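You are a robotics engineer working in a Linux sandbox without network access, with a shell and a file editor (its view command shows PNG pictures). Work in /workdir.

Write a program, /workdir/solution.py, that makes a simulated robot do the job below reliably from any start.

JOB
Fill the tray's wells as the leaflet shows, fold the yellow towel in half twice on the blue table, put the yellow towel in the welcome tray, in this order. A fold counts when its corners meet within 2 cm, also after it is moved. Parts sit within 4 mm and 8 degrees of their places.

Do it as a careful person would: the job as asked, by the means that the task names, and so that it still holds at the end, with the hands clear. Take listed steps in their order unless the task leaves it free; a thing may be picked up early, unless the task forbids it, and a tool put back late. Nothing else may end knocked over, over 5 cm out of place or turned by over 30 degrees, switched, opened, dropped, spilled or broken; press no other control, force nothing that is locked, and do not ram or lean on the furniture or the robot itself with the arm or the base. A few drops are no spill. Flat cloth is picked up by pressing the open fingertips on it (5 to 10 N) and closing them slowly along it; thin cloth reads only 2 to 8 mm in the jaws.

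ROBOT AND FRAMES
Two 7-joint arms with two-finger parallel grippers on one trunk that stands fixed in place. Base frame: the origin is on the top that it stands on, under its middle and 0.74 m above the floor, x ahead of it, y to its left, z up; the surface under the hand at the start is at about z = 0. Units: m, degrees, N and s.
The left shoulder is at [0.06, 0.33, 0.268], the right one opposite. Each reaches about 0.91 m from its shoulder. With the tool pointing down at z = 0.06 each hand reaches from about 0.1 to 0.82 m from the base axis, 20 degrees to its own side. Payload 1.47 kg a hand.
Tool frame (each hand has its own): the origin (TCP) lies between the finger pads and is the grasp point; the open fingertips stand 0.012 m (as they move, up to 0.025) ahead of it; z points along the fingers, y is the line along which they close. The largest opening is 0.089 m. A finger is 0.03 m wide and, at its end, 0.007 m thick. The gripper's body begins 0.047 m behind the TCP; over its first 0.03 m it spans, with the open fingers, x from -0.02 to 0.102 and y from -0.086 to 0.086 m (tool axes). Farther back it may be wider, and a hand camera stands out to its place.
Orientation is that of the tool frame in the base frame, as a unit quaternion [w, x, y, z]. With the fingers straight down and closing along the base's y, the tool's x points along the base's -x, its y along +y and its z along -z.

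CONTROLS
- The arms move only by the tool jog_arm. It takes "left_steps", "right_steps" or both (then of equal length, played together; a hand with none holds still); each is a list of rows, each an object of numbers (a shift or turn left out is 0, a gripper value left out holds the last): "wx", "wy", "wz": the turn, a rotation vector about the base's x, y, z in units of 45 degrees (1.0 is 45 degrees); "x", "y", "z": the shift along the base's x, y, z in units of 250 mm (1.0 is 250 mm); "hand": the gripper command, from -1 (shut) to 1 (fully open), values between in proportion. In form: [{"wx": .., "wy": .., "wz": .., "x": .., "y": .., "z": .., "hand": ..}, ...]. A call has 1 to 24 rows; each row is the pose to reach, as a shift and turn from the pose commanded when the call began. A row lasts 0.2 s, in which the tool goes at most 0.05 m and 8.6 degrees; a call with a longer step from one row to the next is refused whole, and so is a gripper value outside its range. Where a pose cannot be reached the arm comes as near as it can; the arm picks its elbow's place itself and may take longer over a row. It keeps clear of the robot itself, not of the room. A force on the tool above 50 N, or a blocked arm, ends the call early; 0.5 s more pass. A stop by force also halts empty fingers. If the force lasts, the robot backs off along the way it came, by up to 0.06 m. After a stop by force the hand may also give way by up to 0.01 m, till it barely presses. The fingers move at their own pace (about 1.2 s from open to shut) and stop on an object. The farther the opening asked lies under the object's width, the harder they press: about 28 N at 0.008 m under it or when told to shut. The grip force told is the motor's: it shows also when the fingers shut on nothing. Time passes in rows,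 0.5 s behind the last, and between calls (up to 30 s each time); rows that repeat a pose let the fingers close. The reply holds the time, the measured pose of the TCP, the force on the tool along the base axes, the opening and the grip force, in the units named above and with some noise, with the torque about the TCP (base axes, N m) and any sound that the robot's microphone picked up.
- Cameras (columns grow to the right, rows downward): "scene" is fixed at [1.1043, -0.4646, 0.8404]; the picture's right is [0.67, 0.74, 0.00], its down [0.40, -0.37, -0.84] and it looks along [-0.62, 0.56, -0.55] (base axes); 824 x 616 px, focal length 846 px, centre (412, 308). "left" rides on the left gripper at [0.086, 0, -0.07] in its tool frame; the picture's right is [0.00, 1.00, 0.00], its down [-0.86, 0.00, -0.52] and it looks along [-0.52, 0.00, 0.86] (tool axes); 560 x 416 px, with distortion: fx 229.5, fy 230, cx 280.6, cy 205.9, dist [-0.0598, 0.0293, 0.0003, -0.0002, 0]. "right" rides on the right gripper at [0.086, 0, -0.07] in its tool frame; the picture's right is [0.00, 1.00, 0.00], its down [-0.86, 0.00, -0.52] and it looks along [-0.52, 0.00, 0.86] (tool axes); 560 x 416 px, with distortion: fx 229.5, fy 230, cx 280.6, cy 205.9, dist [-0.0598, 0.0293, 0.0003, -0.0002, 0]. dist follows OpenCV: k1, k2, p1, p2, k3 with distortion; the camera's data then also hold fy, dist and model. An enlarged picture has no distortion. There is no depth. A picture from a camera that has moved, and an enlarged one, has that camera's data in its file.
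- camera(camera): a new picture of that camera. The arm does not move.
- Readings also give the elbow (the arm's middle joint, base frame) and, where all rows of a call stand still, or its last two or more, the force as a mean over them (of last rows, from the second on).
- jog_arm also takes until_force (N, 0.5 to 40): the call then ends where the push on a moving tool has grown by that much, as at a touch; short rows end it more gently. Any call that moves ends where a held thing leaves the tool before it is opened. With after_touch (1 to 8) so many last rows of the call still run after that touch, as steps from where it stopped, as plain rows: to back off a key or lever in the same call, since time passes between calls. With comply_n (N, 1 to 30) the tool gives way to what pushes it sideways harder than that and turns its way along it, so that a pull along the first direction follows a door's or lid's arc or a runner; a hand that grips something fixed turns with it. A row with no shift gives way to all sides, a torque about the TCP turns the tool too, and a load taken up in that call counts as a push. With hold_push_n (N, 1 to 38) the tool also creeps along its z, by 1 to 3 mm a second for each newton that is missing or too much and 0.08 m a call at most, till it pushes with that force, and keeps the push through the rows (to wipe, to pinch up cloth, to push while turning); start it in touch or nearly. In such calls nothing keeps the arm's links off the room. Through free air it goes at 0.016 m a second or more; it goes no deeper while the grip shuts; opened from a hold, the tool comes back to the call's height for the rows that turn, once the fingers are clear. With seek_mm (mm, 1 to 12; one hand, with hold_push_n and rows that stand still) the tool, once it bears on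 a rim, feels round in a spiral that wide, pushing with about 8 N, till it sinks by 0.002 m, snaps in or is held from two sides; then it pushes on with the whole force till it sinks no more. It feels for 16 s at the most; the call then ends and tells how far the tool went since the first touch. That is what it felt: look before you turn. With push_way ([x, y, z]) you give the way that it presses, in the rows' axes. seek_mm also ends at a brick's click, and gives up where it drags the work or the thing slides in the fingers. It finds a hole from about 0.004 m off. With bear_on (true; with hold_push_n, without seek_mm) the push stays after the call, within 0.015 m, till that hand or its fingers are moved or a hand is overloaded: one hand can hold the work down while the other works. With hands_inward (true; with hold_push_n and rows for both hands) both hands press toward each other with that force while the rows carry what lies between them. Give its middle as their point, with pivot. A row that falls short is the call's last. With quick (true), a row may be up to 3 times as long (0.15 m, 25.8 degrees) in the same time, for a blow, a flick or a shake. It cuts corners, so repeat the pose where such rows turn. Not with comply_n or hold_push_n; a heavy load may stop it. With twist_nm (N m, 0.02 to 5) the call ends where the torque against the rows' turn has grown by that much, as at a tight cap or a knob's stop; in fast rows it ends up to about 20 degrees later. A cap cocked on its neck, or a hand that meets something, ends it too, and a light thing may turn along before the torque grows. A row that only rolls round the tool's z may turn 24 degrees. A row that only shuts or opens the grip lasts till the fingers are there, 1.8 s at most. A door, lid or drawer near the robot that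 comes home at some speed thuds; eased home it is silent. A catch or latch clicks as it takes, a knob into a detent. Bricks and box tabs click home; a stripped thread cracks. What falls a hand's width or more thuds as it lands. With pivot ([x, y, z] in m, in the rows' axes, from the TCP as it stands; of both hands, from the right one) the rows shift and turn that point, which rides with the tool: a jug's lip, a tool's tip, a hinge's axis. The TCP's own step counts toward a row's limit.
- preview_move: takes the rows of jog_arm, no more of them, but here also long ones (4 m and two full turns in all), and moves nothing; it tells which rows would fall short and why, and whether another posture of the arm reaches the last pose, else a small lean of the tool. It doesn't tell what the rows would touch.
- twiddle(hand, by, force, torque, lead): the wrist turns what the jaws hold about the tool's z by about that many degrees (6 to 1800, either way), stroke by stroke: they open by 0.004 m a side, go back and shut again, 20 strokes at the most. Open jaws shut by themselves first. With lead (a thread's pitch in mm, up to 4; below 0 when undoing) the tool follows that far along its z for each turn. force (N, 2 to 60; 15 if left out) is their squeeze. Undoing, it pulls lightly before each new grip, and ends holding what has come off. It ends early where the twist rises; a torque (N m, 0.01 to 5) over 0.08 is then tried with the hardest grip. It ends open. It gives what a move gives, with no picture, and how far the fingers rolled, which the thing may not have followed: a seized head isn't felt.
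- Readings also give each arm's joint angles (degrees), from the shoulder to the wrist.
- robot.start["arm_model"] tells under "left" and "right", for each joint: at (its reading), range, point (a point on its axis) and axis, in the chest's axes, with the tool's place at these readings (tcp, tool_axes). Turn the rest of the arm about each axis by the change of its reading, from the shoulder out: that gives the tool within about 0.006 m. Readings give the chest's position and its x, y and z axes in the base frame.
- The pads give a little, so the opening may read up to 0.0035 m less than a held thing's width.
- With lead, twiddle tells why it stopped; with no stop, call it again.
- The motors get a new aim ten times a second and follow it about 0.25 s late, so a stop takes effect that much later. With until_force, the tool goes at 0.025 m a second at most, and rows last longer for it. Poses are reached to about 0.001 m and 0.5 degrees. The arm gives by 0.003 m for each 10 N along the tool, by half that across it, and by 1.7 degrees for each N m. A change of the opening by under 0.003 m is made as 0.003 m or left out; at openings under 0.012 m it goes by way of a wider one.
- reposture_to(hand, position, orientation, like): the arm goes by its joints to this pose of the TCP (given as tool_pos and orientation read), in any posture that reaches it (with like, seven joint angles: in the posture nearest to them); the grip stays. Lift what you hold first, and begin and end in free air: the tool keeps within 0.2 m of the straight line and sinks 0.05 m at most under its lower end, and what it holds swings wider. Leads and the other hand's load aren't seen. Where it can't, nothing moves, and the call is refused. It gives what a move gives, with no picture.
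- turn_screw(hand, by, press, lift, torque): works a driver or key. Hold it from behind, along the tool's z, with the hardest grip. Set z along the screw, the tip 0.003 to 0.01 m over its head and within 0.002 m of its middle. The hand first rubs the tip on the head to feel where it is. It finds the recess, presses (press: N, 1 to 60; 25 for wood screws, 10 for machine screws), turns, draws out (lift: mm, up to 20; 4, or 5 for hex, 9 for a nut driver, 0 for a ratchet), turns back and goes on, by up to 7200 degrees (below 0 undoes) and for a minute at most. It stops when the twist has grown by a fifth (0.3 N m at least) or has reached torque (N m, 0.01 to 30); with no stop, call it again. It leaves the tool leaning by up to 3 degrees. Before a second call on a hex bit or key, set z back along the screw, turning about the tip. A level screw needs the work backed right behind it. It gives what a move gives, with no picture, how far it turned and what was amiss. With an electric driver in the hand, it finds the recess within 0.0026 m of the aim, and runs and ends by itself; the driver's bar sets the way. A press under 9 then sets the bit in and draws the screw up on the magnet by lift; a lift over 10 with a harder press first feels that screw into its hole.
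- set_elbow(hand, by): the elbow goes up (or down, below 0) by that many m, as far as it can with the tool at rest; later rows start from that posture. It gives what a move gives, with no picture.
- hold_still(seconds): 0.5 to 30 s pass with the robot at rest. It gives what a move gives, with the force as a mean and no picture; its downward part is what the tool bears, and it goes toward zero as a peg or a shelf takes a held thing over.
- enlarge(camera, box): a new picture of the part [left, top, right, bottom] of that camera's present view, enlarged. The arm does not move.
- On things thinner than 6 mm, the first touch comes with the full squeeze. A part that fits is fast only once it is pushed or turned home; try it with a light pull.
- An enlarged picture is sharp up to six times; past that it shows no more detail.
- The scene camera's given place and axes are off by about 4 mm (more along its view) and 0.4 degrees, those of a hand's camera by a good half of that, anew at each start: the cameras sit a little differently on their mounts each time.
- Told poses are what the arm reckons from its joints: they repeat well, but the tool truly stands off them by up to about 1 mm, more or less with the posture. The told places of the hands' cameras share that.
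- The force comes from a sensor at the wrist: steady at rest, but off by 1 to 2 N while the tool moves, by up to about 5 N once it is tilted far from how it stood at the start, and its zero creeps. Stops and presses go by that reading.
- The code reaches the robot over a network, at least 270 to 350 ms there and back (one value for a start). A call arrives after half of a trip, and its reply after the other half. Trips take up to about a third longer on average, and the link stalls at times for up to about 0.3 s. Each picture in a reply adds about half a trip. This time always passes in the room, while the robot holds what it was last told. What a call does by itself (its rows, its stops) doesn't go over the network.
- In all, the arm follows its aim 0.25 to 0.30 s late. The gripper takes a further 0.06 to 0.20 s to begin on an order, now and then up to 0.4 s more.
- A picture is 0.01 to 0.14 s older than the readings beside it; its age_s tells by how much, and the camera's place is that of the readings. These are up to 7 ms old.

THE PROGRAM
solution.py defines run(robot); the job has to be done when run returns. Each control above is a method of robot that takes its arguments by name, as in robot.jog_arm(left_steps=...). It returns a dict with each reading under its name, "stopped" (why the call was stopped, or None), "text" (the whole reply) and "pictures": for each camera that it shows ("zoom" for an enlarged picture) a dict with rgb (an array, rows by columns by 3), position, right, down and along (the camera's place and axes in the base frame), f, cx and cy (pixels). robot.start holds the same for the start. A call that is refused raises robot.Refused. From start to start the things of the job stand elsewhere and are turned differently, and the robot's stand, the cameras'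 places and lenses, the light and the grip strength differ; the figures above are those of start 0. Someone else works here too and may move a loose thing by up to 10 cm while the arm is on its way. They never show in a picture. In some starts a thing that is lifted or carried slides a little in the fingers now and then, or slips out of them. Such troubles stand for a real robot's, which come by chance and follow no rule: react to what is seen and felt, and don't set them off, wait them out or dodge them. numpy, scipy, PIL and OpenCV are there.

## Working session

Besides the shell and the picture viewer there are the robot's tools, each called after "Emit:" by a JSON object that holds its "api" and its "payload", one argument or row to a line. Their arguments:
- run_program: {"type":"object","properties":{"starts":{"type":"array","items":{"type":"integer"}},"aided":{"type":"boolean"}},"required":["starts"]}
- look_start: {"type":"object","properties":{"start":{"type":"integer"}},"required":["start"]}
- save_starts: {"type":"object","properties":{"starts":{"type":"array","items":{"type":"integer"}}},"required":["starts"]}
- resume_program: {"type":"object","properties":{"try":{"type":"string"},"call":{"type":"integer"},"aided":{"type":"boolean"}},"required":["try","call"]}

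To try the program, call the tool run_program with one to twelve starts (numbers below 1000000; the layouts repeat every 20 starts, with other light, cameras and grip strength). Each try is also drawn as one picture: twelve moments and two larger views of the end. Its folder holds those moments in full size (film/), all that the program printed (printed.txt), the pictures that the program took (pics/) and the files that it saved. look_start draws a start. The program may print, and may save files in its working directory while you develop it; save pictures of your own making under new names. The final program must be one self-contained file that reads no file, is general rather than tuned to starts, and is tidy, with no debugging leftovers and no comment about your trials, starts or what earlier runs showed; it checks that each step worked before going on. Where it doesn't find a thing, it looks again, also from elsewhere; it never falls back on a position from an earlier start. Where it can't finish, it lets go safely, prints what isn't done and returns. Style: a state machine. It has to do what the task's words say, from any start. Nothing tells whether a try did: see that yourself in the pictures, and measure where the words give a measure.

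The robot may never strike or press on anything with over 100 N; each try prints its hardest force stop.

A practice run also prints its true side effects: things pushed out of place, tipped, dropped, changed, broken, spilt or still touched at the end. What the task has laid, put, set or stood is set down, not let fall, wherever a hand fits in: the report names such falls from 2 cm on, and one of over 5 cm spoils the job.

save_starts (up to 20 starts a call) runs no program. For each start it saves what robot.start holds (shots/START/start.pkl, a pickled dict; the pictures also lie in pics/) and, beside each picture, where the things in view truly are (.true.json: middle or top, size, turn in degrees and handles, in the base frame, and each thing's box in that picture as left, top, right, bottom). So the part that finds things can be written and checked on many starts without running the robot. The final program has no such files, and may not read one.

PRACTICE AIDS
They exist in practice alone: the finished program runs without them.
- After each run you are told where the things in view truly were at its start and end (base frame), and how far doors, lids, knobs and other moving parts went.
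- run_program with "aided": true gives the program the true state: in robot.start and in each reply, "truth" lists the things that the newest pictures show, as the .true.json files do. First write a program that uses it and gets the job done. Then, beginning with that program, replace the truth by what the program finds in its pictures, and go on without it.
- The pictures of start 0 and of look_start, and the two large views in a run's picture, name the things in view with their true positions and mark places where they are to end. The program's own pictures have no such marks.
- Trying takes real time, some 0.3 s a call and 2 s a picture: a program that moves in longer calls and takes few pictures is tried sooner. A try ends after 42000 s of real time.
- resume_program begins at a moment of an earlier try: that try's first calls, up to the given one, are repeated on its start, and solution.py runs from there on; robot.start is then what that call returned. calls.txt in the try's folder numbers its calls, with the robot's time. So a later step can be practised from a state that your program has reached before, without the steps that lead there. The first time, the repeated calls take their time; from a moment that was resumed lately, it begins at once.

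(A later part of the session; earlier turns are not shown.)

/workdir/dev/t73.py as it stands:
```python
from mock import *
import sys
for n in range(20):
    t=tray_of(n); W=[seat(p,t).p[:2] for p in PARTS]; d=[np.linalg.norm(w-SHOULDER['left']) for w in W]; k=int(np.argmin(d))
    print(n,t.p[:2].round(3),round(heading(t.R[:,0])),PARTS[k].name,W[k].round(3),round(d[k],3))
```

```bash
cd /workdir/dev; cat p7_towel.py | sed -n 1,360p
```

```text
from p6_parts import *
#<
# ----------------------------------------------------------------------------
# Taking hold of cloth
# ----------------------------------------------------------------------------

HOLDS_CLOTH = 0.0015         # the least opening that cloth leaves in the jaws
ONE_LAYER = 0.0082           # the most that a single layer leaves

# The inner fingertip stays on the anchor while the outer one comes `inward` and rolls the cloth up against it.
# R: the tool's orientation; opening, closed: before and after; step: how much higher the inner fingertip stands
Pinch = namedtuple("Pinch", "anchor inward R opening closed step")


def pinch_pose(pinch, opening, height, lean=0.0):
    """The tool's pose with the inner fingertip at this height over the anchor; it leans its fingers inward."""
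    lean += np.degrees(np.arctan2(pinch.step, max(opening, 0.03)))
    R = turn(lean * np.cross(at(pinch.inward, 0.0), UP)) @ pinch.R
    inner = np.sign(R[:2, 1] @ pinch.inward)
    return Pose(at(pinch.anchor, height) - R @ [0.0, inner * opening / 2, tip_reach(opening)], R)


def pinch_path(pinch, then=()):
    hover = pinch_pose(pinch, pinch.opening, 0.08)
    return [hover] + polyline([hover, pinch_pose(pinch, pinch.opening, 0.005), pinch_pose(pinch, pinch.closed, 0.005), *then])


def forward_of(along):
    """The direction square to this one that points away from the robot."""
    return left_of(along) * -np.sign(along[1])


def corner_pinch(outline, tip, inward, pitch, opening=0.045):
    spot = outline.pinch_spot(tip, inward, opening)
    return Pinch(spot + opening / 2 * inward, inward, downward(heading(forward_of(inward)), pitch), opening, 0.005, 0.0)


class ClothHands:
    """Pinching cloth up from the table and laying it down again."""

    def __init__(self, body):
        self.body = body

    def holding(self):
        return [hand for hand in HANDS if HOLDS_CLOTH <= self.body.opening(hand) < 0.028]

    def check(self, hands):
        for hand in hands:
            if hand not in self.holding():
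                raise Setback(f"the {hand} hand has lost the towel")

    def touch(self, pinches, force):
        for hand in pinches:
            here = self.body.pose(hand)
            self.body.move({hand: Pose(at(here.p, 0.008), here.R)}, step=0.005, until_force=force)

    def play(self, rows, openings, **options):
        """Plays rows in which the jaws move along with the hands."""
        steps = {hand + "_steps": [{**row, "hand": self.body.grip_value(opening)} for row, opening in zip(rows[hand], openings[hand])]
                 for hand in rows}
        stopped = self.body.call("jog_arm", **steps, **options)["stopped"]
        if stopped:
            raise Setback(stopped.split(";")[0])

    def stroke(self, pinches, shares, depth=0.0, **options):
        """Takes the jaws through these shares of their stroke, with the inner fingertips at rest."""
        rows, openings = {}, {}
        for hand, pinch in pinches.items():
            openings[hand] = pinch.closed + np.array(shares) * (pinch.opening - pinch.closed)
            rows[hand] = self.body.rows(hand, [pinch_pose(pinch, opening, -depth) for opening in openings[hand]],
                                        here=pinch_pose(pinch, openings[hand][0], 0.0))
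            if "hold_push_n" in options:
                openings[hand] = np.array(shares) * pinch.opening
                rows[hand] = [{**row, "z": 0.7 * row["z"]} for row in rows[hand]]
        self.play(rows, openings, **options)

    def take(self, pinches, free_down_to=0.035):
        """Presses the open fingertips on the cloth and closes them along it."""
        self.body.move({hand: pinch_pose(pinch, pinch.opening, free_down_to) for hand, pinch in pinches.items()})
        self.touch(pinches, 5)
        rows = 1 + round(max(pinch.opening for pinch in pinches.values()) / 0.012)
        self.stroke(pinches, [1.0, *np.linspace(1.0, 0.0, rows), 0.0, 0.0], hold_push_n=8)

    def unroll(self, pinches, depth=0.0015):
        """Presses the fingertips on the cloth and opens them along it, which draws a pleat flat."""
        self.touch(pinches, 3)
        self.stroke(pinches, np.linspace(0.0, 1.0, 7), depth)

    def smooth(self, pinches):
        self.body.move({hand: pinch_pose(pinch, pinch.closed, 0.04) for hand, pinch in pinches.items()},
                       max(pinch.closed for pinch in pinches.values()))
        self.unroll(pinches)

    def close_on_end(self, grip):
        """Closes the jaws while the lower fingertip lifts the packet's end off the table's edge."""
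        stations = np.linspace((*UNDER_THE_END[-1], grip.opening), (*GRIPPING, grip.closed), 9)
        rows = self.body.rows("left", [lower_tip_at(grip, *station) for station in stations[1:]])
        self.play({"left": rows}, {"left": stations[1:, 3]})
        self.body.grip(["left"], 0.0)
        self.check(["left"])

    def follow(self, stations):
        """Carries the cloth through these poses, both hands in step if there are two."""
        self.body.jog({hand: [station[hand] for station in stations] for hand in stations[0]}, step=0.04)
        self.check(stations[0])

    def rise(self, hands, shift):
        self.body.move({hand: self.body.shifted(hand, shift) for hand in hands})


# ----------------------------------------------------------------------------
# States: the towel
# ----------------------------------------------------------------------------

FORWARD, LEFTWARD = np.eye(2)
# (x, z, pitch) of both hands: from hanging in front of the table, back over its edge and down
HANGING = (0.57, 0.34, 0.0)
HALF_LAID = [(0.57, 0.28, 0.0), (0.45, 0.23, 0.0), (0.36, 0.17, -6.0), (0.29, 0.13, -10.0)]
LAID = [(0.305, 0.12, -14.0), (0.255, 0.045, -20.0)]
# (y toward the hand's own side, z, pitch) of one hand: up over the table's far side, then back and down
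TRAIL = [(-0.15, 0.36, 10.0), (-0.25, 0.57, 42.0), (-0.19, 0.51, 30.0), (0.0, 0.31, 5.0), (0.27, 0.05, 0.0)]
STAGGER = 0.006              # the upper hem is laid so far to the left, since the second fold pushes it back out
LANDING = 0.0245             # the strip's end is let go so far short of the other end, over which it then falls
CARRY_HEIGHT = 0.4           # the packet hangs clear of the parts from here
OVERHANG = 0.033             # how far the packet's open end is slid over the table's edge
# (x from the table's edge, z, lean) of the lower fingertip: round that end and up under it
UNDER_THE_END = [(0.052, 0.07, 25.0), (0.052, 0.0, 30.0), (0.046, -0.022, 38.0), (0.01, -0.032, 50.0), (0.008, 0.003, 48.0)]
GRIPPING = (-0.022, 0.03, 25.0)
LAYING_LEAN = 42.0
PEELING = [(-0.04, 0.08, 35.0), (-0.12, 0.19, 15.0), (-0.15, 0.27, 0.0), (-0.15, CARRY_HEIGHT - 0.025, 0.0)]


def lower_tip_at(grip, out, z, lean, opening=None):
    """The pose of the hand that holds the packet's end, by its lower fingertip; it leans back from the packet."""
    return pinch_pose(grip._replace(anchor=grip.anchor + out * grip.inward), opening or grip.closed, z, -lean)


def reaching_under(grip):
    return [lower_tip_at(grip, *station, grip.opening) for station in UNDER_THE_END]


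def peeling_off(grip):
    return [lower_tip_at(grip, *station) for station in (GRIPPING, *PEELING)]


def over_corner(corner, ahead):
    return Pose(at(corner - 0.015 * ahead, 0.11), downward(heading(ahead)))


class TowelStates:
    """The states that spread the towel, fold it twice and put it into the tray."""

    def __init__(self, body, scene):
        self.body, self.scene = body, scene
        self.cloth = ClothHands(body)
        self.outline = None
        self.choice = None       # the corners to take and the hands' pitches there
        self.drawn_by = None     # the hand that has just drawn the towel out
        self.hangs = 0           # how often it was hung out since
        self.misses = 0          # the tips in a row by which it could not be drawn out
        self.ends = None         # the front corners (left, right) of the folded towel
        self.packet = None       # the twice folded towel, its axis toward the open end
        self.hem_side = 1.0      # 1 if its hems lie to the left of that axis, -1 if to the right
        self.front = TABLE_FRONT
        self.checkpoint = State.VIEW_TOWEL       # the state that looks at the towel anew after a setback
        self.tries = Counter()

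    @property
    def centre(self):
        """The y about which the towel is worked, clear of the tray."""
        corners = placed(self.scene.tray, [at(TRAY_HALF * signs, 0.0) for signs in itertools.product((-1, 1), repeat=2)])
        return float(np.clip(corners[:, 1].min() - 0.36, -0.06, 0.0))

    @property
    def bed(self):
        """The middle of the tray's compartment for the towel."""
        return placed(self.scene.tray, [BED_MIDDLE, 0.0, 0.0])[:2]

    def abreast(self, half_span, x, z, pitch):
        return {hand: lookout(self.centre + SIDE[hand] * half_span, x, z, pitch=pitch) for hand in HANDS}

    def go_both(self, plans, opening):
        self.body.side_by_side = True
        self.body.travel(plans, opening)

    def overview(self):
        """Finds the towel's outline from over the working place and, if it is not there, from farther along the table."""
        self.go_both({hand: [pose] for hand, pose in self.abreast(0.17, 0.45, 0.33, -15.0).items()}, 0.045)
        views = [self.scene.look(hand) for hand in HANDS]
        self.outline = Outline(views)
        for hand, pose in (("left", PARKED["left"]), ("right", lookout(-0.36))):
            if self.outline.area < 0.008 or SIDE[hand] * self.outline.middle[1] > 0.38:
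                self.body.side_by_side = False
                views += filter(None, [self.scene.look_from(hand, pose)])
                self.outline = Outline(views)
        if self.outline.area < 0.008:
            raise GiveUp("the towel is not on the table")
        return self.outline

    def close_up(self, hand, spot, level=0.004):
        return Outline([self.scene.look(hand)], around(spot), level)

    def view_towel(self):
        """Hangs the towel out by a long hem if one shows, else by its diagonal once that is drawn out."""
        self.checkpoint, self.packet = State.VIEW_TOWEL, None
        outline = self.overview()
        if (np.abs(placed(inverse(self.scene.tray), at(outline.core, 0.0))[:2]) < TRAY_HALF).all():
            return State.LIFT_OUT
        for left, right, flat in long_hems(outline, 0.095 if self.hangs == 1 else 0.045):
            lies_open = flat and outline.area > 0.095
            if self.hangs < (7 if lies_open else 4) and self.choose(left, right):
                return State.FIRST_FOLD if lies_open else State.SPREAD
        left, right = outline.farthest(LEFTWARD), outline.farthest(-LEFTWARD)
        if self.drawn_by and np.linalg.norm(left - right) > 0.49 and self.choose(left, right):
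            return State.SPREAD
        return State.DRAW_OUT

    def start_over(self):
        """The towel is folded badly and has to be shaken out again."""
        self.hangs = 4
        return State.VIEW_TOWEL

    def choose(self, left, right):
        """Chooses these tips for the two hands. True if they can take them."""
        tips, along = {"left": left, "right": right}, unit(left - right)
        pitches = {hand: self.pitch_for(hand, tips[hand], -SIDE[hand] * along, alone=False) for hand in HANDS}
        self.choice = tips, pitches
        return None not in pitches.values()

    def trail_path(self, hand):
        spots = [np.array([0.37, SIDE[hand] * max(SIDE[hand] * self.centre + y, -0.25), z]) for y, z, _ in TRAIL]
        stations = [Pose(spot, downward(azimuth(hand, spot), pitch)) for spot, (_, _, pitch) in zip(spots, TRAIL)]
        return stations[:1] + polyline(stations)

    def corner_path(self, hand, pinch, alone):
        """The way down to a pinch and up again; for one hand alone, on through drawing the towel out."""
        path = pinch_path(pinch, [pinch_pose(pinch, pinch.closed, 0.18 if alone else 0.1)])
        trail = self.trail_path(hand)
        return path + arc(hand, path[-1], trail[0]) + trail if alone else path

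    def pitch_for(self, hand, tip, inward, alone):
        self.body.side_by_side = not alone
        for pitch in (0.0, -15.0, 15.0):
            pinch = corner_pinch(self.outline, tip, inward, pitch)
            room = hand_room(pinch_pose(pinch, pinch.opening, 0.005), pinch.opening, self.scene.pillars(None, False))
            if room > 0.0 and self.body.can_do(hand, self.corner_path(hand, pinch, alone)):
                return pitch
        return None

    def take_corners(self, tips, pitches, inwards, one_layer):
        """Pinches the towel at these tips, each after a close look."""
        body = self.body
        pinches = {hand: corner_pinch(self.outline, tips[hand], inwards[hand], pitches[hand]) for hand in tips}
        body.travel({hand: self.corner_path(hand, pinch, alone=len(tips) == 1) for hand, pinch in pinches.items()}, 0.045)
        todo, openings = list(tips), dict.fromkeys(tips, 0.045)
        for attempt in range(4):
            for hand in todo:
                near = self.close_up(hand, tips[hand])
                corner = near.corner_near(tips[hand], 0.03)
                if not near.real.any() or np.linalg.norm(near.points[near.real] - tips[hand], axis=1).min() > 0.035:
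                    raise Setback("the towel no longer lies as it did")
                pinches[hand] = corner_pinch(near, corner.p if corner else tips[hand], inwards[hand], pitches[hand], openings[hand])
            self.cloth.take({hand: pinches[hand] for hand in todo})
            doubled = [hand for hand in todo if one_layer and body.opening(hand) > ONE_LAYER and attempt < 2]
            todo = [hand for hand in todo if hand not in self.cloth.holding() or hand in doubled]
            if not todo:
                return
            for hand in todo:
                openings[hand] += -0.008 if hand in doubled else 0.007
                if hand in doubled:
                    self.cloth.unroll({hand: pinches[hand]})
                body.grip([hand], openings[hand])
            body.move({hand: pinch_path(pinches[hand])[0] for hand in todo})
        raise Setback("the towel's corner could not be pinched")

    def draw_towel_out(self):
        """Lifts the towel by one tip, so that it falls open, and draws it out along the table."""
        outline = self.outline
        tips = ([outline.farthest(-SIDE[self.drawn_by] * LEFTWARD)] if self.drawn_by else []) + outline.tips()
        self.misses += 1
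        for tip in np.roll(tips, 1 - self.misses, 0):
            inward = unit(outline.middle - tip + 1e-6 * LEFTWARD)
            for hand in HANDS if tip[1] > outline.middle[1] else HANDS[::-1]:
                pitch = self.pitch_for(hand, tip, inward, alone=True)
                if pitch is not None:
                    self.scene.park(OTHER[hand])
                    self.take_corners({hand: tip}, {hand: pitch}, {hand: inward}, one_layer=True)
                    self.misses = 0
                    return self.trail(hand)
        raise Setback("no hand can reach a tip of the towel")

    def lift_towel_out(self):
        """Pinches the towel that lies badly in the tray, and takes it back to the table."""
        body, core = self.body, self.outline.core
        body.side_by_side = False
        self.scene.park("right")
        for yaw in azimuth("left", core) + np.array([0.0, 45.0, -45.0, 90.0, -90.0]):
            inward = direction(yaw + 90.0)
            pinch = Pinch(core + 0.03 * inward, inward, downward(yaw), 0.06, 0.005, 0.0)
            lifted = pinch_pose(pinch, pinch.closed, 0.25)
            lifting = [lifted, raised(staging("left", lifted), CARRY_HEIGHT - lifted.p[2])]
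            path = [pinch_pose(pinch, pinch.opening, 0.16)] + pinch_path(pinch, lifting)
            if self.has_room([pinch_pose(pinch, pinch.opening, 0.02)], pinch.opening) and body.can_do("left", path):
                body.travel({"left": path}, pinch.opening)
                self.cloth.take({"left": pinch}, free_down_to=0.08)
                self.cloth.follow([{"left": pose} for pose in lifting])
                return self.trail("left")
        return State.DRAW_OUT

    def trail(self, hand):
        """Lifts what one hand holds till it hangs free, and lays it down toward that hand's side."""
        body, here, path = self.body, self.body.pose(hand), self.trail_path(hand)
        clear = CARRY_HEIGHT if apart(here, self.scene.tray) < 0.24 else 0.2
        self.cloth.follow([{hand: Pose(at(here.p, max(here.p[2], clear)), here.R)}])
        body.travel({hand: path})
        self.cloth.follow([{hand: pose} for pose in path[1:]])
        body.grip([hand], 0.05)
        self.cloth.rise([hand], 0.1 * UP)
        self.drawn_by, self.hangs = hand, 0
        return State.VIEW_TOWEL

    def hang_out(self, one_layer):
        """Takes the chosen corners and hangs the towel out taut. Returns half the hands' span."""
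        body = self.body
        tips, pitches = self.choice
        along = unit(tips["left"] - tips["right"])
        self.hangs += 1
        self.drawn_by = None
        self.take_corners(tips, pitches, {hand: -SIDE[hand] * along for hand in HANDS}, one_layer)
        half = max(0.1, apart(body.pose("left"), body.pose("right")) / 2 - 0.005)
        self.cloth.follow([{hand: body.shifted(hand, 0.07 * UP) for hand in HANDS},
                           self.abreast(half, 0.45, 0.3, 0.0), self.abreast(half, *HANGING)])
        body.move(self.abreast(0.3, *HANGING), until_force=2)
        self.cloth.check(HANDS)
        return apart(body.pose("left"), body.pose("right")) / 2 - 0.002

    def lay_back(self, half, stations):
        self.cloth.follow([self.abreast(half - 0.4 * max(0.0, half - 0.23) * (x < 0.3), x, z, pitch) for x, z, pitch in stations])
        self.body.grip(HANDS, 0.05)
        self.cloth.rise(HANDS, [-0.01, 0.0, 0.08])
        return State.VIEW_TOWEL

    def spread_towel(self):
        return self.lay_back(self.hang_out(one_layer=False), HALF_LAID[:-1] + LAID)

    def lower_hem(self):
        """The ends (left, right) of the hem that lies on the table under the hands, if it is whole and flat."""
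        outline = Outline([self.scene.look(hand) for hand in HANDS], Grid((0.45, self.centre), (0.24, 0.72), 0.001), 0.003)
        left, right = (outline.corner_near(np.array([0.45, self.centre + SIDE[hand] * TOWEL_LENGTH / 2]), 0.07) for hand in HANDS)
        if left is None or right is None or min(left.quality, right.quality) < 0.2:
            return None
        square = abs(np.linalg.norm(left.p - right.p) - TOWEL_LENGTH) < 0.03 and abs(left.p[0] - right.p[0]) < 0.05
        return (left.p, right.p) if square and outline.waviness(right, left) < 0.004 else None

    def make_first_fold(self):
        """Lays the hanging towel's lower half on the table and the held hem on the lower one."""
        half = self.hang_out(one_layer=True)
        self.cloth.follow([self.abreast(half, *station) for station in HALF_LAID + [(0.35, 0.115, 10.0)]])
        hem = self.lower_hem()
        if hem is None:
```

```bash
cd /workdir/dev; cat p7_towel.py | sed -n 361,690p
```

```text
            return self.lay_back(half, LAID)
        along = unit(hem[0] - hem[1])
        middle, ahead = np.mean(hem, 0) + STAGGER * along, forward_of(along)
        R = downward(heading(ahead))
        self.cloth.follow([{hand: Pose(at(middle - back * ahead + SIDE[hand] * half * along, z), R) for hand in HANDS}
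                           for back, z in ((0.08, 0.1), (0.04, 0.07), (0.018, 0.042))])
        laid = {hand: Pinch(middle - 0.018 * ahead + SIDE[hand] * (half - 0.0025) * along, -SIDE[hand] * along, R, 0.055, 0.005, 0.0)
                for hand in HANDS}
        self.cloth.unroll(laid)
        self.cloth.rise(HANDS, 0.03 * UP)
        self.cloth.smooth({hand: pinch._replace(anchor=pinch.anchor + 0.008 * pinch.inward, opening=0.06, closed=0.025)
                           for hand, pinch in laid.items()})
        self.cloth.rise(HANDS, 0.08 * UP)
        return State.CHECK_STRIP

    def check_strip(self):
        """Measures the once folded towel and finds the front corners of its ends."""
        self.checkpoint = State.CHECK_STRIP
        strip = rectangle_of(self.overview())
        if not strip.measures(TOWEL_LENGTH, TOWEL_WIDTH / 2):
            return self.start_over()
        ahead = forward_of(strip.along)
        self.ends = {hand: strip.corner(SIDE[hand] * strip.along, ahead) for hand in HANDS}
        self.go_both({hand: [over_corner(end, ahead)] for hand, end in self.ends.items()}, 0.06)
        for hand in HANDS:
            corner, spread = self.inspect_corner(hand, self.ends[hand], 0.0, 2)
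            if spread is None:
                return self.look_again(State.CHECK_STRIP)
            if self.too_far_apart(spread, 0.016, "the first fold"):
                return self.start_over()
            self.ends[hand] = corner.p
        return State.SECOND_FOLD

    def inspect_corner(self, hand, spot, floor, layers):
        """The folded towel's corner near this spot and how far its layers lie apart; None for what does not show."""
        view, top = self.scene.look(hand), floor + layers * LAYER
        corner = Outline([view], around(spot), (floor + top) / 2).corner_near(spot, 0.035)
        if corner is None:
            return None, None
        zoom = self.scene.enlarged(hand, view, at(corner.p + 0.008 * sum(corner.sides), top))
        return corner, corner_spread(zoom, corner, floor, top)

    def too_far_apart(self, spread, limit, step):
        """Whether the corners call for folding anew. After two such rounds the fold is kept, and that is said."""
        print(f"After {step} the corners lie about {100 * spread:.1f} cm apart.")
        self.tries[step] += spread > limit
        if spread > limit and self.tries[step] > 2:
            print("Not done as asked: folding anew has not brought them closer.")
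            return False
        return spread > limit

    def look_again(self, state):
        """The folded towel's corner is not where it was: it is measured anew, and every third time folded anew."""
        self.tries[state] += 1
        return state if self.tries[state] % 3 else self.start_over()

    def make_second_fold(self):
        """Scoops one end of the strip up and turns it over on to the other end."""
        body = self.body
        body.side_by_side = False
        for hand in HANDS:
            pinch, path = self.second_fold_plan(hand)
            if body.can_do(hand, pinch_path(pinch, path)):
                break
        else:
            return self.start_over()
        self.scene.park(OTHER[hand])
        body.travel({hand: pinch_path(pinch, path)}, pinch.opening)
        start = self.ends[OTHER[hand]]
        if self.close_up(hand, start, 0.006).corner_near(start, 0.012) is None:
            return self.look_again(State.CHECK_STRIP)
        self.cloth.take({hand: pinch})
        self.cloth.check([hand])
        self.cloth.follow([{hand: pose} for pose in path])
        body.grip([hand], 0.04)
        self.cloth.rise([hand], at(0.07 * pinch.inward, 0.04))
        self.packet = Rectangle(self.ends[hand] - TOWEL_LENGTH / 4 * pinch.inward - TOWEL_WIDTH / 4 * forward_of(pinch.inward),
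                                pinch.inward, TOWEL_LENGTH / 2, TOWEL_WIDTH / 2, 1.0)
        self.hem_side = -np.sign(pinch.inward[1])
        return State.CHECK_PACKET

    def second_fold_plan(self, hand):
        start, end = self.ends[OTHER[hand]], self.ends[hand]
        length, along = np.linalg.norm(end - start), unit(end - start)
        ahead = forward_of(along)
        start, R = start - 0.055 * ahead, downward(heading(ahead))
        stations = [(0.07, 0.08, 10), (0.13, 0.16, 25), (0.52 * length, 0.215, 40), (0.72 * length, 0.18, 48),
                    (length - LANDING - 0.035, 0.11, 48), (length - LANDING, 0.045, 48)]
        path = [Pose(at(start + way * along, z), turn(lean * np.cross(UP, at(along, 0.0))) @ R) for way, z, lean in stations]
        return Pinch(start + 0.056 * along, along, R, 0.06, 0.011, 0.004), path

    def measure_packet(self, level):
        """Finds the twice folded towel from above, near where it was. True if it has its size."""
        measured = False
        for yaw in (0.0, azimuth("left", self.packet.middle), 90.0):
            middle = self.packet.middle
            view = self.scene.look_from("left", Pose(at(middle + 0.03 * direction(yaw), 0.245), downward(yaw, -9.0)))
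            outline = Outline([view] if view else [], around(middle, 0.5), level)
            found = rectangle_of(outline)
            if found.measures(TOWEL_LENGTH / 2, TOWEL_WIDTH / 2):
                self.packet, measured = found._replace(along=found.along * np.sign(found.along @ self.packet.along)), True
                if outline.real.mean() > 0.97:
                    break
        return measured

    def packet_is_untidy(self, floor, limit, step):
        """Looks at the packet's four corners from just outside them. True if it has to be folded anew."""
        body, packet = self.body, self.packet
        hem = self.hem_side * left_of(packet.along)
        spot, outward = packet.corner(packet.along, hem), unit(packet.along + hem)
        for yaw in heading(outward) + np.array([0.0, 45.0, -45.0, 90.0, -90.0, 135.0, -135.0, 180.0]):
            pose = Pose(at(spot + 0.05 * outward - CAMERA_IN_TOOL[0] * direction(yaw), floor + 0.115), downward(yaw))
            path = [raised(pose, 0.1)] + line(raised(pose, 0.1), pose)
            if self.has_room([pose], body.opening("left")) and body.can_do("left", path):
                body.travel({"left": path})
                body.move({"left": pose})
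                _, spread = self.inspect_corner("left", spot, floor, 4)
                body.move({"left": path[0]})
                if spread is not None:
                    return self.too_far_apart(spread, limit, step)
        print(f"After {step} the corners could not be seen from close by.")
        return False

    def all_as_planned(self):
        """Whether a new picture shows the packet and the table's edge where they are taken to be."""
        view = self.scene.look("left")
        front = table_front(view, self.packet.middle[1])
        if front and abs(front - self.front) > 0.012:
            self.front = front
            return False
        return Outline([view], around(self.packet.middle, 0.4), 0.012).fills(self.packet)

    def check_packet(self):
        self.checkpoint = State.CHECK_PACKET
        if not self.measure_packet(2 * LAYER):
            return self.start_over()
        if abs(self.packet.corner(self.packet.along, 0.0)[0] - self.front - OVERHANG) < 0.008 and self.packet.along[0] > 0.99:
            return State.STOW
        return self.start_over() if self.packet_is_untidy(0.0, 0.017, "the second fold") else State.SLIDE

    def slide_packet(self):
        """Presses on the packet's middle, turns its open end to the front and slides that over the table's edge."""
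        body, packet = self.body, self.packet
        goal = np.array([self.front + OVERHANG - packet.length / 2, self.centre + 0.17])
        for side in (90.0, -90.0):
            start = Pose(at(packet.middle, 0.055), downward(heading(packet.along) + side))
            end = Pose(at(goal, 0.055), downward(side))
            path = [raised(start, 0.08)] + polyline([raised(start, 0.08), start, end, raised(end, 0.08)])
            if body.can_do("left", path):
                break
        else:
            return self.start_over()
        body.travel({"left": path}, 0.085)
        if not self.all_as_planned():
            return self.look_again(State.CHECK_PACKET)
        body.move({"left": start})
        self.cloth.touch(["left"], 3)
        here = body.pose("left")
        body.jog({"left": line(here, Pose(at(goal, here.p[2]), end.R), rows=20)}, hold_push_n=4)
        self.cloth.rise(["left"], 0.1 * UP)
        self.packet = packet._replace(middle=goal, along=FORWARD)
        return State.CHECK_PACKET

    def has_room(self, path, opening):
        return min(hand_room(tool, opening, self.scene.pillars(None, False)) for tool in path) > 0.0

    def layings(self, grip, ahead=0.06):
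        """Ways to lay the held packet into the tray, closed end first, as paths that begin with a view of the tray."""
        tray, hang, paths = self.scene.tray, self.packet.length - 0.028, []
        taut = [(0.013 - hang, hang + 0.04), (0.013 - hang, hang - 0.02), (-0.5 * hang, 0.62 * hang), (-0.04, 0.07), (0.0, 0.028)]
        stations = [(-0.6 * hang, CARRY_HEIGHT - 0.06, LAYING_LEAN / 2)] + [(out, z, LAYING_LEAN) for out, z in taut]
        for way in (tray.R[:2, 1], -tray.R[:2, 1]):
            R = turn([0.0, 0.0, heading(way) - heading(grip.inward)]) @ grip.R
            laid = grip._replace(anchor=self.bed + (self.packet.length / 2 - 0.04) * way, inward=way, R=R)
            path = [Pose(at(tray.p + ahead * R[:, 0], CARRY_HEIGHT), R)] + [lower_tip_at(laid, *station) for station in stations]
            if self.has_room(path, 0.04) and self.body.can_do("left", [path[0]] + polyline(path)):
                paths.append(path)
        return paths

    def come_to_end(self):
        """Takes the left hand to the packet's end, if possible in a posture that lasts for the whole carry.

        Returns the grip and the laying that it is fit for.
        """
        anchor, options = np.array([self.front, self.packet.corner(self.packet.along, 0.0)[1]]), []
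        for side in (90.0, -90.0):
            grip = Pinch(anchor, FORWARD, downward(side), FULL_OPENING, 0.01, 0.0)
            stations = reaching_under(grip) + peeling_off(grip)
            taking = stations[:1] + polyline(stations)
            for laying in self.layings(grip):
                options.insert(0, (grip, laying, taking + arc("left", taking[-1], laying[0]) + polyline(laying)))
                options.append((grip, laying, taking))
        for grip, laying, way in options:
            with contextlib.suppress(OutOfReach):
                if self.body.can_do("left", way):
                    self.body.travel({"left": way}, grip.opening)
                    return grip, laying
        raise OutOfReach("the left hand cannot take the folded towel to the tray")

    def come_over_tray(self, grip, laying):
        """Takes the hanging packet over the tray, wherever that now is. Returns the path that lays it."""
        scene = self.scene
        for ahead in (0.14, -0.02, 0.06, 0.14, 0.06):
            planned_for, seen, facing = scene.tray, False, -laying[0].R[:, 0]
            with contextlib.suppress(OutOfReach):
                self.body.travel({"left": [laying[0]] + polyline(laying)})
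                seen, facing = scene.see_tray(scene.look("left")), -facing
            self.cloth.check(["left"])
            if seen and apart(scene.tray, planned_for) < 0.015:
                return [compose(scene.tray, compose(inverse(planned_for), pose)) for pose in laying[1:]]
            options = self.layings(grip, 0.06 if seen else ahead)
            if not options:
                break
            laying = max(options, key=lambda option: option[0].R[:, 0] @ facing)
        raise Setback("the towel could not be brought over the tray")

    def stow_packet(self):
        """Takes the packet's overhanging end by its faces, carries it hanging and lays it into the tray."""
        body = self.body
        grip, laying = self.come_to_end()
        if not self.all_as_planned():
            return self.look_again(State.CHECK_PACKET)
        body.jog({"left": reaching_under(grip)[1:]}, step=0.015)
        self.cloth.close_on_end(grip)
        self.cloth.follow([{"left": pose} for pose in peeling_off(grip)[1:]])
        path = self.come_over_tray(grip, laying)
        self.cloth.follow([{"left": pose} for pose in path])
        outward = unit(-path[-1].R[:2, 2])
        body.grip(["left"], 0.04)
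        body.jog({"left": [body.shifted("left", at(0.028 * outward, z)) for z in (0.03, 0.12)]}, step=0.02)
        self.packet = self.packet._replace(middle=self.bed, along=outward)
        return State.CHECK_STOWED

    def check_stowed(self):
        """Makes sure that the towel lies in its compartment, still folded."""
        self.checkpoint = State.CHECK_STOWED
        if (not self.measure_packet(TRAY_FLOOR + 2 * LAYER) or np.linalg.norm(self.packet.middle - self.bed) > 0.04
                or self.packet_is_untidy(TRAY_FLOOR, 0.0195, "the way into the tray")):
            return self.start_over()
        self.scene.stowed = True
        return State.CHECK_WELLS

    def recover(self):
        """After a setback: what is still held of the towel is laid on the table, and the hands rise."""
        body = self.body
        body.call("hold_still", seconds=0.5)
        high = [hand for hand in self.cloth.holding() if body.pose(hand).p[2] > 0.08]
        if len(high) == 2:
            return self.lay_back(apart(body.pose("left"), body.pose("right")) / 2 - 0.005, HALF_LAID[2:-1] + LAID)
        free = [hand for hand in HANDS if hand not in high]
        body.grip(free, 0.05)
        low = [hand for hand in free if body.pose(hand).p[2] < 0.12]
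        if low:
            self.cloth.rise(low, 0.09 * UP)
        body.side_by_side = False
        for hand in high:
            self.scene.park(OTHER[hand])
            return self.trail(hand)
        return self.checkpoint if self.checkpoint is State.VIEW_TOWEL else self.look_again(self.checkpoint)


# ----------------------------------------------------------------------------
# The state machine
# ----------------------------------------------------------------------------

MOST_VISITS = {State.VIEW_TOWEL: 60, State.RECOVER: 40}


class Job:
    """Runs the states till the job is done or cannot be."""

    def __init__(self, robot, start):
        self.body = Body(robot)
        self.scene = Scene(self.body, start)
        self.parts = PartStates(self.body, self.scene)
        self.towel = TowelStates(self.body, self.scene)
        self.stage = self.parts
        self.visits = Counter()

    def step(self, state):
        self.visits[state] += 1
        if self.visits[state] > MOST_VISITS.get(state, 150):
            raise GiveUp(f"the step {state.name} was tried too often")
        if state is not State.RECOVER:
            self.stage = self.parts if hasattr(self.parts, state.value) else self.towel
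        try:
            return getattr(self.stage, state.value)()
        except Setback as setback:
            print(f"{state.name}: {setback}")
            if state is State.RECOVER:
                self.let_go()
            return State.RECOVER

    def let_go(self):
        """Lowers what the hands hold till it rests on the table, opens them and lifts them clear."""
        body = self.body
        held = {hand: body.pose(hand) for hand in HANDS if body.grip_force(hand) > 5.0}
        with contextlib.suppress(Setback):
            if held:
                body.move({hand: Pose(np.array([min(pose.p[0], 0.4), pose.p[1], 0.04]), pose.R) for hand, pose in held.items()},
                          until_force=3)
        for hand in HANDS:
            with contextlib.suppress(Setback):
                body.grip([hand], body.opening(hand) + 0.02)
                body.move({hand: body.shifted(hand, max(0.0, 0.16 - body.pose(hand).p[2]) * UP)})

    def not_done(self):
        return ([f"the {part.name} is not in its well" for part in self.scene.empty()]
                + ["the towel is not folded twice"] * (self.towel.packet is None)
                + ["the towel is not in the tray"] * (not self.scene.stowed))

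    def run(self):
        state = State.SURVEY
        try:
            while state is not State.DONE:
                state = self.step(state)
        except GiveUp as reason:
            self.let_go()
            print(f"Stopped, since {reason}. Not done: {'; '.join(self.not_done())}.")
        else:
            print("The wells are filled, and the towel lies folded in the tray.")


def run(robot):
    Job(robot, robot.start).run()
```

```bash
cd /workdir; ls runs | tail -15; ls runs/057_start48 | head -20; grep -n "" runs/057_start48/log.txt | sed -n 85,135p | cut -c1-260
```

```text
056_start41
056_start42
056_start43
057_start43
057_start44
057_start45
057_start46
057_start47
057_start48
057_start49
057_start50
057_start51
057_start52
057_start53
057_start54
calls.txt
film
film.png
log.txt
pics
printed.txt
solution.py
85:73 t=0/531 preview_move {'left_steps': 19} 
86:74 t=160/540 jog_arm {'left_steps': 13}  |l [0.0637, 0.1231, 0.1401] o=0.048 F=[-0.4, 0.2, 0.1]
87:75 t=0/542 camera {'camera': 'left'} 
88:76 t=162/545 jog_arm {'left_steps': 1}  |l [0.0671, 0.1228, 0.1256] o=0.048 F=[0.1, 0.1, 0.2]
89:77 t=166/552 jog_arm {'left_steps': 2, 'until_force': 6}  |l [0.0676, 0.1228, 0.06] o=0.048 F=[0.1, 0.1, 0.3]
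90:78 t=168/559 jog_arm {'left_steps': 1}  |l [0.0674, 0.1231, 0.0599] o=0.026 F=[0.0, 0.1, -0.3]
91:79 t=171/569 jog_arm {'left_steps': 8}  |l [0.0672, 0.1218, 0.1743] o=0.026 F=[0.2, 0.5, -0.5]
92:# SEAT 79
93:80 t=175/581 jog_arm {'left_steps': 11}  |l [0.4592, 0.1447, 0.2601] o=0.026 F=[0.0, -0.5, -0.2]
94:81 t=178/595 reposture_to {'hand': 'left'}  |l [0.5496, 0.4161, 0.3858] o=0.026 F=[-0.1, -0.3, -0.7]
95:82 t=182/608 reposture_to {'hand': 'left'}  |l [0.3714, 0.641, 0.2591] o=0.026 F=[0.2, 0.2, -0.4]
96:83 t=0/611 preview_move {'left_steps': 10} 
97:84 t=184/619 jog_arm {'left_steps': 7}  |l [0.1748, 0.5156, 0.1806] o=0.026 F=[-0.2, 0.3, -0.7]
98:85 t=0/623 camera {'camera': 'left'} 
99:86 t=188/635 jog_arm {'left_steps': 4}  |l [0.1727, 0.5153, 0.1059] o=0.026 F=[-0.2, 0.1, -0.5]
100:87 t=0/638 camera {'camera': 'left'} 
101:88 t=190/644 jog_arm {'left_steps': 1}  |l [0.1728, 0.515, 0.1016] o=0.026 F=[-0.2, -0.1, -0.4]
102:89 t=193/657 jog_arm {'left_steps': 2, 'until_force': 3}  |l [0.17, 0.5168, 0.1005] o=0.026 F=[0.2, 0.0, -0.2] stopped in row 1 (left hand): the arm was blocked (forearm on something outside); the commanded pose is now the measured one
103:# RECOVER 89
104:90 t=194/663 hold_still {'seconds': 0.5} 
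105:91 t=196/671 jog_arm {'left_steps': 2}  |l [0.1699, 0.517, 0.1288] o=0.026 F=[-0.1, 0.1, -0.7] stopped in row 2 (left hand): the arm was blocked (forearm on something outside); the commanded pose is now the measured one
106:92 t=199/684 jog_arm {'left_steps': 3, 'until_force': 3}  |l [0.1693, 0.517, 0.0897] o=0.026 F=[-0.1, -0.1, 0.7] stopped in row 2 (left hand): the force on the tool changed by as much as was asked; the commanded pose now lies on the row's line, as far alon
107:93 t=201/690 jog_arm {'left_steps': 1}  |l [0.1694, 0.517, 0.0897] o=0.0456 F=[0.1, 0.4, 0.0]
108:94 t=203/701 jog_arm {'left_steps': 2}  |l [0.1669, 0.5179, 0.1585] o=0.0456 F=[-0.1, 0.0, 0.0] stopped in row 2 (left hand): the arm was blocked (forearm on something outside); the commanded pose is now the measured one
109:95 t=205/707 jog_arm {'right_steps': 1}  |r [0.3309, -0.6202, 0.3202] o=0.0888 F=[-0.3, 0.0, -0.1]
110:96 t=206/710 jog_arm {'right_steps': 1}  |r [0.331, -0.6201, 0.3202] o=0.0888 F=[-0.3, 0.0, 0.1]
111:# RECOVER 96
112:97 t=208/714 hold_still {'seconds': 0.5} 
113:98 t=209/718 jog_arm {'left_steps': 1}  |l [0.1669, 0.5178, 0.1751] o=0.0456 F=[0.0, 0.1, 0.1]
114:# SET_DOWN 98
115:99 t=0/719 preview_move {'left_steps': 24} 
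116:100 t=214/733 jog_arm {'left_steps': 20}  |l [0.3286, 0.009, 0.1754] o=0.0456 F=[0.1, -0.4, -0.4]
117:101 t=0/735 camera {'camera': 'left'} 
118:102 t=218/743 jog_arm {'left_steps': 5}  |l [0.3287, 0.0091, 0.0855] o=0.0456 F=[-0.1, -0.5, 0.3]
119:103 t=220/751 jog_arm {'left_steps': 1, 'until_force': 3}  |l [0.3289, 0.0092, 0.0487] o=0.0456 F=[-0.4, 0.0, 0.1]
120:104 t=222/757 jog_arm {'left_steps': 1}  |l [0.3288, 0.0093, 0.0486] o=0.0488 F=[-0.3, 0.0, -0.1]
121:105 t=224/764 jog_arm {'left_steps': 4}  |l [0.3285, 0.0089, 0.1397] o=0.0488 F=[0.3, -0.1, -0.7]
122:# CHOOSE 105
123:# TAKE 105
124:106 t=0/770 preview_move {'left_steps': 8} 
125:107 t=227/774 jog_arm {'left_steps': 1}  |l [0.3306, 0.0096, 0.1397] o=0.0488 F=[-0.1, 0.1, -0.1]
126:108 t=0/777 camera {'camera': 'left'} 
127:# CHOOSE 108
128:# SEARCH 108
129:109 t=0/779 preview_move {'left_steps': 5} 
130:110 t=230/786 jog_arm {'left_steps': 4}  |l [0.33, 0.0105, 0.2793] o=0.0488 F=[0.0, 0.2, -0.7]
131:111 t=0/789 camera {'camera': 'left'} 
132:112 t=0/795 preview_move {'left_steps': 5} 
133:113 t=233/803 jog_arm {'left_steps': 4}  |l [0.28, 0.0791, 0.321] o=0.0488 F=[-0.8, 0.2, -0.3]
134:114 t=0/808 camera {'camera': 'left'} 
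135:115 t=0/813 preview_move {'left_steps': 18} 
```

```bash
cd /workdir; cat runs/057_start52/printed.txt | head -20; grep -n "" runs/057_start52/log.txt | sed -n 100,200p | cut -c1-230; cd dev; python3 t73.py
```

```text
Stopped, since the soap could not be put into its well. Not done: the soap is not in its well; the towel is not folded twice; the towel is not in the tray.
100:87 t=0/636 camera {'camera': 'left'} 
101:# CHOOSE 87
102:# TAKE 87
103:88 t=0/639 preview_move {'left_steps': 24} 
104:89 t=186/654 jog_arm {'left_steps': 24}  |l [0.4105, 0.2616, 0.1412] o=0.0707 F=[-0.2, 0.0, 0.4]
105:90 t=190/666 jog_arm {'left_steps': 16}  |l [0.3001, -0.2407, 0.1417] o=0.0707 F=[-0.5, 0.2, 0.1]
106:91 t=0/668 camera {'camera': 'left'} 
107:92 t=192/672 jog_arm {'left_steps': 1}  |l [0.2996, -0.2397, 0.1286] o=0.0707 F=[-0.1, 0.3, 0.5]
108:93 t=196/685 jog_arm {'left_steps': 2, 'until_force': 6}  |l [0.3007, -0.2394, 0.0545] o=0.0707 F=[-0.2, 0.2, 0.7]
109:94 t=198/693 jog_arm {'left_steps': 1}  |l [0.3006, -0.2393, 0.0547] o=0.0486 F=[0.0, 0.4, 0.9]
110:95 t=201/704 jog_arm {'left_steps': 8}  |l [0.2996, -0.2401, 0.1702] o=0.0486 F=[-0.3, 0.2, 0.3]
111:# SEAT 95
112:96 t=205/720 jog_arm {'left_steps': 10}  |l [0.459, 0.1423, 0.2599] o=0.0486 F=[0.0, 0.2, 0.1]
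113:97 t=209/739 reposture_to {'hand': 'left'}  |l [0.3713, 0.6407, 0.2597] o=0.0486 F=[-0.1, -0.1, 0.2]
114:98 t=0/741 preview_move {'left_steps': 12}  left hand would fall short: row 12 (row 12: the arm would meet the robot's body; short by 0.008 m and 0.0 degrees; another posture of the arm reaches 
115:# SET_DOWN 98
116:99 t=214/759 reposture_to {'hand': 'left'}  |l [0.459, 0.1431, 0.2596] o=0.0486 F=[-0.1, 0.2, 0.0]
117:100 t=0/762 preview_move {'left_steps': 10} 
118:101 t=217/771 jog_arm {'left_steps': 7}  |l [0.3302, -0.0289, 0.1703] o=0.0486 F=[0.0, 0.3, -0.4]
119:102 t=0/774 camera {'camera': 'left'} 
120:103 t=220/783 jog_arm {'left_steps': 5}  |l [0.3313, -0.0298, 0.0799] o=0.0486 F=[0.3, -0.2, -0.4]
121:104 t=222/791 jog_arm {'left_steps': 1, 'until_force': 3}  |l [0.3315, -0.0292, 0.0548] o=0.0486 F=[-0.4, 0.0, 0.5] stopped in row 1 (left hand): the force on the tool changed by as much as was asked; the commanded pose now li
122:105 t=223/795 jog_arm {'left_steps': 1}  |l [0.3316, -0.0292, 0.0547] o=0.0704 F=[-0.3, 0.1, 0.3]
123:106 t=225/801 jog_arm {'left_steps': 4}  |l [0.3307, -0.0293, 0.1422] o=0.0704 F=[0.1, 0.4, 0.3]
124:# CHOOSE 106
125:# TAKE 106
126:107 t=0/803 preview_move {'left_steps': 13} 
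127:108 t=227/808 jog_arm {'left_steps': 2}  |l [0.331, -0.03, 0.14] o=0.0704 F=[-0.3, -0.1, 0.6]
128:109 t=0/810 camera {'camera': 'left'} 
129:110 t=229/815 jog_arm {'left_steps': 1}  |l [0.3305, -0.0292, 0.125] o=0.0704 F=[0.0, -0.1, 0.8]
130:111 t=232/829 jog_arm {'left_steps': 2, 'until_force': 6}  |l [0.3306, -0.0289, 0.0553] o=0.0704 F=[-0.1, 0.2, 0.4]
131:112 t=235/840 jog_arm {'left_steps': 1}  |l [0.33, -0.0296, 0.0558] o=0.0486 F=[0.1, -0.2, 0.4]
132:113 t=237/856 jog_arm {'left_steps': 8}  |l [0.331, -0.029, 0.1698] o=0.0486 F=[0.0, -0.4, -0.2]
133:# SET_DOWN 113
134:114 t=0/858 preview_move {'left_steps': 5} 
135:115 t=239/868 jog_arm {'left_steps': 1}  |l [0.3298, -0.0305, 0.1709] o=0.0486 F=[-0.5, -0.3, 0.0]
136:116 t=0/871 camera {'camera': 'left'} 
137:117 t=241/888 jog_arm {'left_steps': 5}  |l [0.33, -0.0304, 0.081] o=0.0486 F=[-0.2, -0.4, 0.0]
138:118 t=244/903 jog_arm {'left_steps': 1, 'until_force': 3}  |l [0.3306, -0.0294, 0.0554] o=0.0486 F=[-0.1, 0.2, 0.3] stopped in row 1 (left hand): the force on the tool changed by as much as was asked; the commanded pose now li
139:119 t=245/911 jog_arm {'left_steps': 1}  |l [0.3306, -0.0296, 0.0554] o=0.0704 F=[-0.1, 0.2, 0.4]
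140:120 t=247/918 jog_arm {'left_steps': 4}  |l [0.3303, -0.0293, 0.1407] o=0.0704 F=[-0.1, -0.1, 0.5]
141:# CHOOSE 120
142:# TAKE 120
143:121 t=0/921 preview_move {'left_steps': 12} 
144:122 t=249/925 jog_arm {'left_steps': 1}  |l [0.3302, -0.0294, 0.139] o=0.0701 F=[0.0, -0.2, 0.6]
145:123 t=0/929 camera {'camera': 'left'} 
146:124 t=250/936 jog_arm {'left_steps': 1}  |l [0.3301, -0.0307, 0.1261] o=0.0704 F=[-0.5, -0.2, 0.6]
147:125 t=254/955 jog_arm {'left_steps': 2, 'until_force': 6}  |l [0.3293, -0.0292, 0.0543] o=0.0704 F=[-0.1, 0.0, 0.9]
148:126 t=256/966 jog_arm {'left_steps': 1}  |l [0.3291, -0.0294, 0.0545] o=0.0486 F=[0.0, -0.1, 1.1]
149:127 t=259/979 jog_arm {'left_steps': 8}  |l [0.3296, -0.0308, 0.1698] o=0.0486 F=[-0.3, -0.4, -0.1]
150:# SET_DOWN 127
151:128 t=0/981 preview_move {'left_steps': 5} 
152:129 t=260/989 jog_arm {'left_steps': 1}  |l [0.3306, -0.0296, 0.1696] o=0.0486 F=[-0.2, -0.6, -0.1]
153:130 t=0/993 camera {'camera': 'left'} 
154:131 t=263/1008 jog_arm {'left_steps': 5}  |l [0.3305, -0.0305, 0.0798] o=0.0486 F=[0.1, 0.0, -0.2]
155:132 t=265/1023 jog_arm {'left_steps': 1, 'until_force': 3}  |l [0.3313, -0.0297, 0.0545] o=0.0486 F=[-0.5, 0.2, 1.5] stopped in row 1 (left hand): the force on the tool changed by as much as was asked; the commanded pose now l
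156:133 t=267/1033 jog_arm {'left_steps': 1}  |l [0.3314, -0.0298, 0.0544] o=0.0701 F=[-0.4, -0.2, 0.6]
157:134 t=268/1040 jog_arm {'left_steps': 4}  |l [0.3307, -0.0299, 0.1408] o=0.0701 F=[-0.5, -0.2, 0.5]
158:# CHOOSE 134
159:# TAKE 134
160:135 t=0/1044 preview_move {'left_steps': 12} 
161:136 t=270/1049 jog_arm {'left_steps': 1}  |l [0.3302, -0.0292, 0.1395] o=0.0701 F=[0.3, -0.1, 0.7]
162:137 t=0/1052 camera {'camera': 'left'} 
163:138 t=272/1058 jog_arm {'left_steps': 1}  |l [0.3313, -0.0299, 0.1251] o=0.0701 F=[-0.8, -0.6, 0.4]
164:139 t=276/1074 jog_arm {'left_steps': 2, 'until_force': 6}  |l [0.33, -0.03, 0.0552] o=0.0701 F=[0.0, -0.2, 0.4]
165:140 t=278/1086 jog_arm {'left_steps': 1}  |l [0.3299, -0.0301, 0.0554] o=0.0486 F=[-0.2, -0.2, 0.5]
166:141 t=281/1102 jog_arm {'left_steps': 9}  |l [0.3303, -0.0298, 0.1697] o=0.0486 F=[0.0, -0.1, -0.2]
167:# SET_DOWN 141
168:142 t=0/1106 preview_move {'left_steps': 5} 
169:143 t=282/1113 jog_arm {'left_steps': 1}  |l [0.33, -0.0309, 0.1701] o=0.0486 F=[-0.2, -0.3, -0.2]
170:144 t=0/1117 camera {'camera': 'left'} 
171:145 t=285/1131 jog_arm {'left_steps': 5}  |l [0.3307, -0.0308, 0.0811] o=0.0486 F=[-0.6, 0.0, -0.3]
172:146 t=287/1148 jog_arm {'left_steps': 1, 'until_force': 3}  |l [0.3314, -0.0309, 0.0552] o=0.0486 F=[0.1, -0.5, 0.8] stopped in row 1 (left hand): the force on the tool changed by as much as was asked; the commanded pose now l
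173:147 t=288/1155 jog_arm {'left_steps': 1}  |l [0.3313, -0.0308, 0.0552] o=0.0701 F=[-0.1, -0.3, 0.4]
174:148 t=290/1165 jog_arm {'left_steps': 4}  |l [0.3305, -0.03, 0.14] o=0.0701 F=[-0.3, -0.3, 0.6]
175:# CHOOSE 148
176:# TAKE 148
177:149 t=0/1168 preview_move {'left_steps': 12} 
178:150 t=292/1174 jog_arm {'left_steps': 1}  |l [0.3315, -0.0307, 0.14] o=0.0701 F=[-0.5, -0.5, 0.4]
179:151 t=0/1177 camera {'camera': 'left'} 
180:152 t=294/1184 jog_arm {'left_steps': 1}  |l [0.3293, -0.0319, 0.1248] o=0.0701 F=[0.0, -0.1, 0.4]
181:153 t=298/1204 jog_arm {'left_steps': 2, 'until_force': 6}  |l [0.3297, -0.0301, 0.0556] o=0.0701 F=[0.1, -0.1, 0.5]
182:154 t=300/1220 jog_arm {'left_steps': 1}  |l [0.33, -0.0303, 0.0556] o=0.0486 F=[0.0, -0.1, 0.7]
183:155 t=302/1240 jog_arm {'left_steps': 8}  |l [0.3303, -0.0307, 0.1699] o=0.0486 F=[0.1, -0.1, -0.1]
184:# SET_DOWN 155
185:156 t=0/1243 preview_move {'left_steps': 5} 
186:157 t=304/1251 jog_arm {'left_steps': 1}  |l [0.33, -0.0293, 0.1699] o=0.0486 F=[-0.4, -0.3, -0.1]
187:158 t=0/1255 camera {'camera': 'left'} 
188:159 t=306/1271 jog_arm {'left_steps': 5}  |l [0.3301, -0.0304, 0.0807] o=0.0486 F=[-0.2, -0.1, -0.3]
189:160 t=309/1290 jog_arm {'left_steps': 1, 'until_force': 3}  |l [0.3309, -0.0307, 0.0554] o=0.0486 F=[0.2, 0.0, 0.7] stopped in row 1 (left hand): the force on the tool changed by as much as was asked; the commanded pose now li
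190:161 t=310/1300 jog_arm {'left_steps': 1}  |l [0.3308, -0.0308, 0.0554] o=0.0701 F=[0.0, -0.1, 0.2]
191:162 t=312/1307 jog_arm {'left_steps': 4}  |l [0.3308, -0.0305, 0.141] o=0.0701 F=[0.2, -0.4, 0.6]
192:# CHOOSE 162
193:# TAKE 162
194:163 t=0/1311 preview_move {'left_steps': 12} 
195:164 t=314/1316 jog_arm {'left_steps': 1}  |l [0.3304, -0.0311, 0.1395] o=0.0701 F=[-0.1, -0.2, 0.4]
196:165 t=0/1320 camera {'camera': 'left'} 
197:166 t=315/1328 jog_arm {'left_steps': 1}  |l [0.3298, -0.0301, 0.1252] o=0.0701 F=[0.0, -0.4, 0.4]
198:167 t=319/1349 jog_arm {'left_steps': 2, 'until_force': 6}  |l [0.329, -0.0313, 0.0543] o=0.0701 F=[-0.2, -0.5, 0.5]
199:168 t=321/1364 jog_arm {'left_steps': 1}  |l [0.329, -0.0313, 0.0545] o=0.0486 F=[-0.2, -0.5, 0.9]
200:169 t=324/1388 jog_arm {'left_steps': 9}  |l [0.3299, -0.0309, 0.1706] o=0.0486 F=[-0.2, -0.1, 0.0]
0 [0.231 0.631] -168 tumbler [0.357 0.54 ] 0.363
1 [0.244 0.678] 78 tumbler [0.109 0.6  ] 0.275
2 [0.279 0.588] 89 tumbler [0.162 0.486] 0.186
3 [0.278 0.709] 125 tumbler [0.243 0.558] 0.292
4 [0.273 0.624] -23 soap [0.134 0.563] 0.245
5 [0.248 0.593] -104 soap [0.167 0.72 ] 0.405
6 [0.242 0.632] 163 tumbler [0.308 0.491] 0.295
7 [0.259 0.708] -23 soap [0.12  0.647] 0.323
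8 [0.257 0.594] 16 soap [0.187 0.46 ] 0.182
9 [0.269 0.602] 64 shampoo [0.18 0.53] 0.233
10 [0.308 0.49 ] -172 tumbler [0.427 0.39 ] 0.372
11 [0.277 0.674] 71 tumbler [0.134 0.613] 0.293
12 [0.236 0.597] -11 soap [0.113 0.509] 0.187
13 [0.267 0.703] 8 soap [0.179 0.58 ] 0.277
14 [0.29  0.633] 66 tumbler [0.142 0.585] 0.268
15 [0.271 0.617] -125 gel [0.327 0.705] 0.46
16 [0.245 0.663] -13 soap [0.119 0.579] 0.256
17 [0.237 0.612] 14 soap [0.163 0.48 ] 0.182
18 [0.266 0.59 ] -77 soap [0.136 0.667] 0.345
19 [0.265 0.619] -120 lotion [0.269 0.737] 0.457
```

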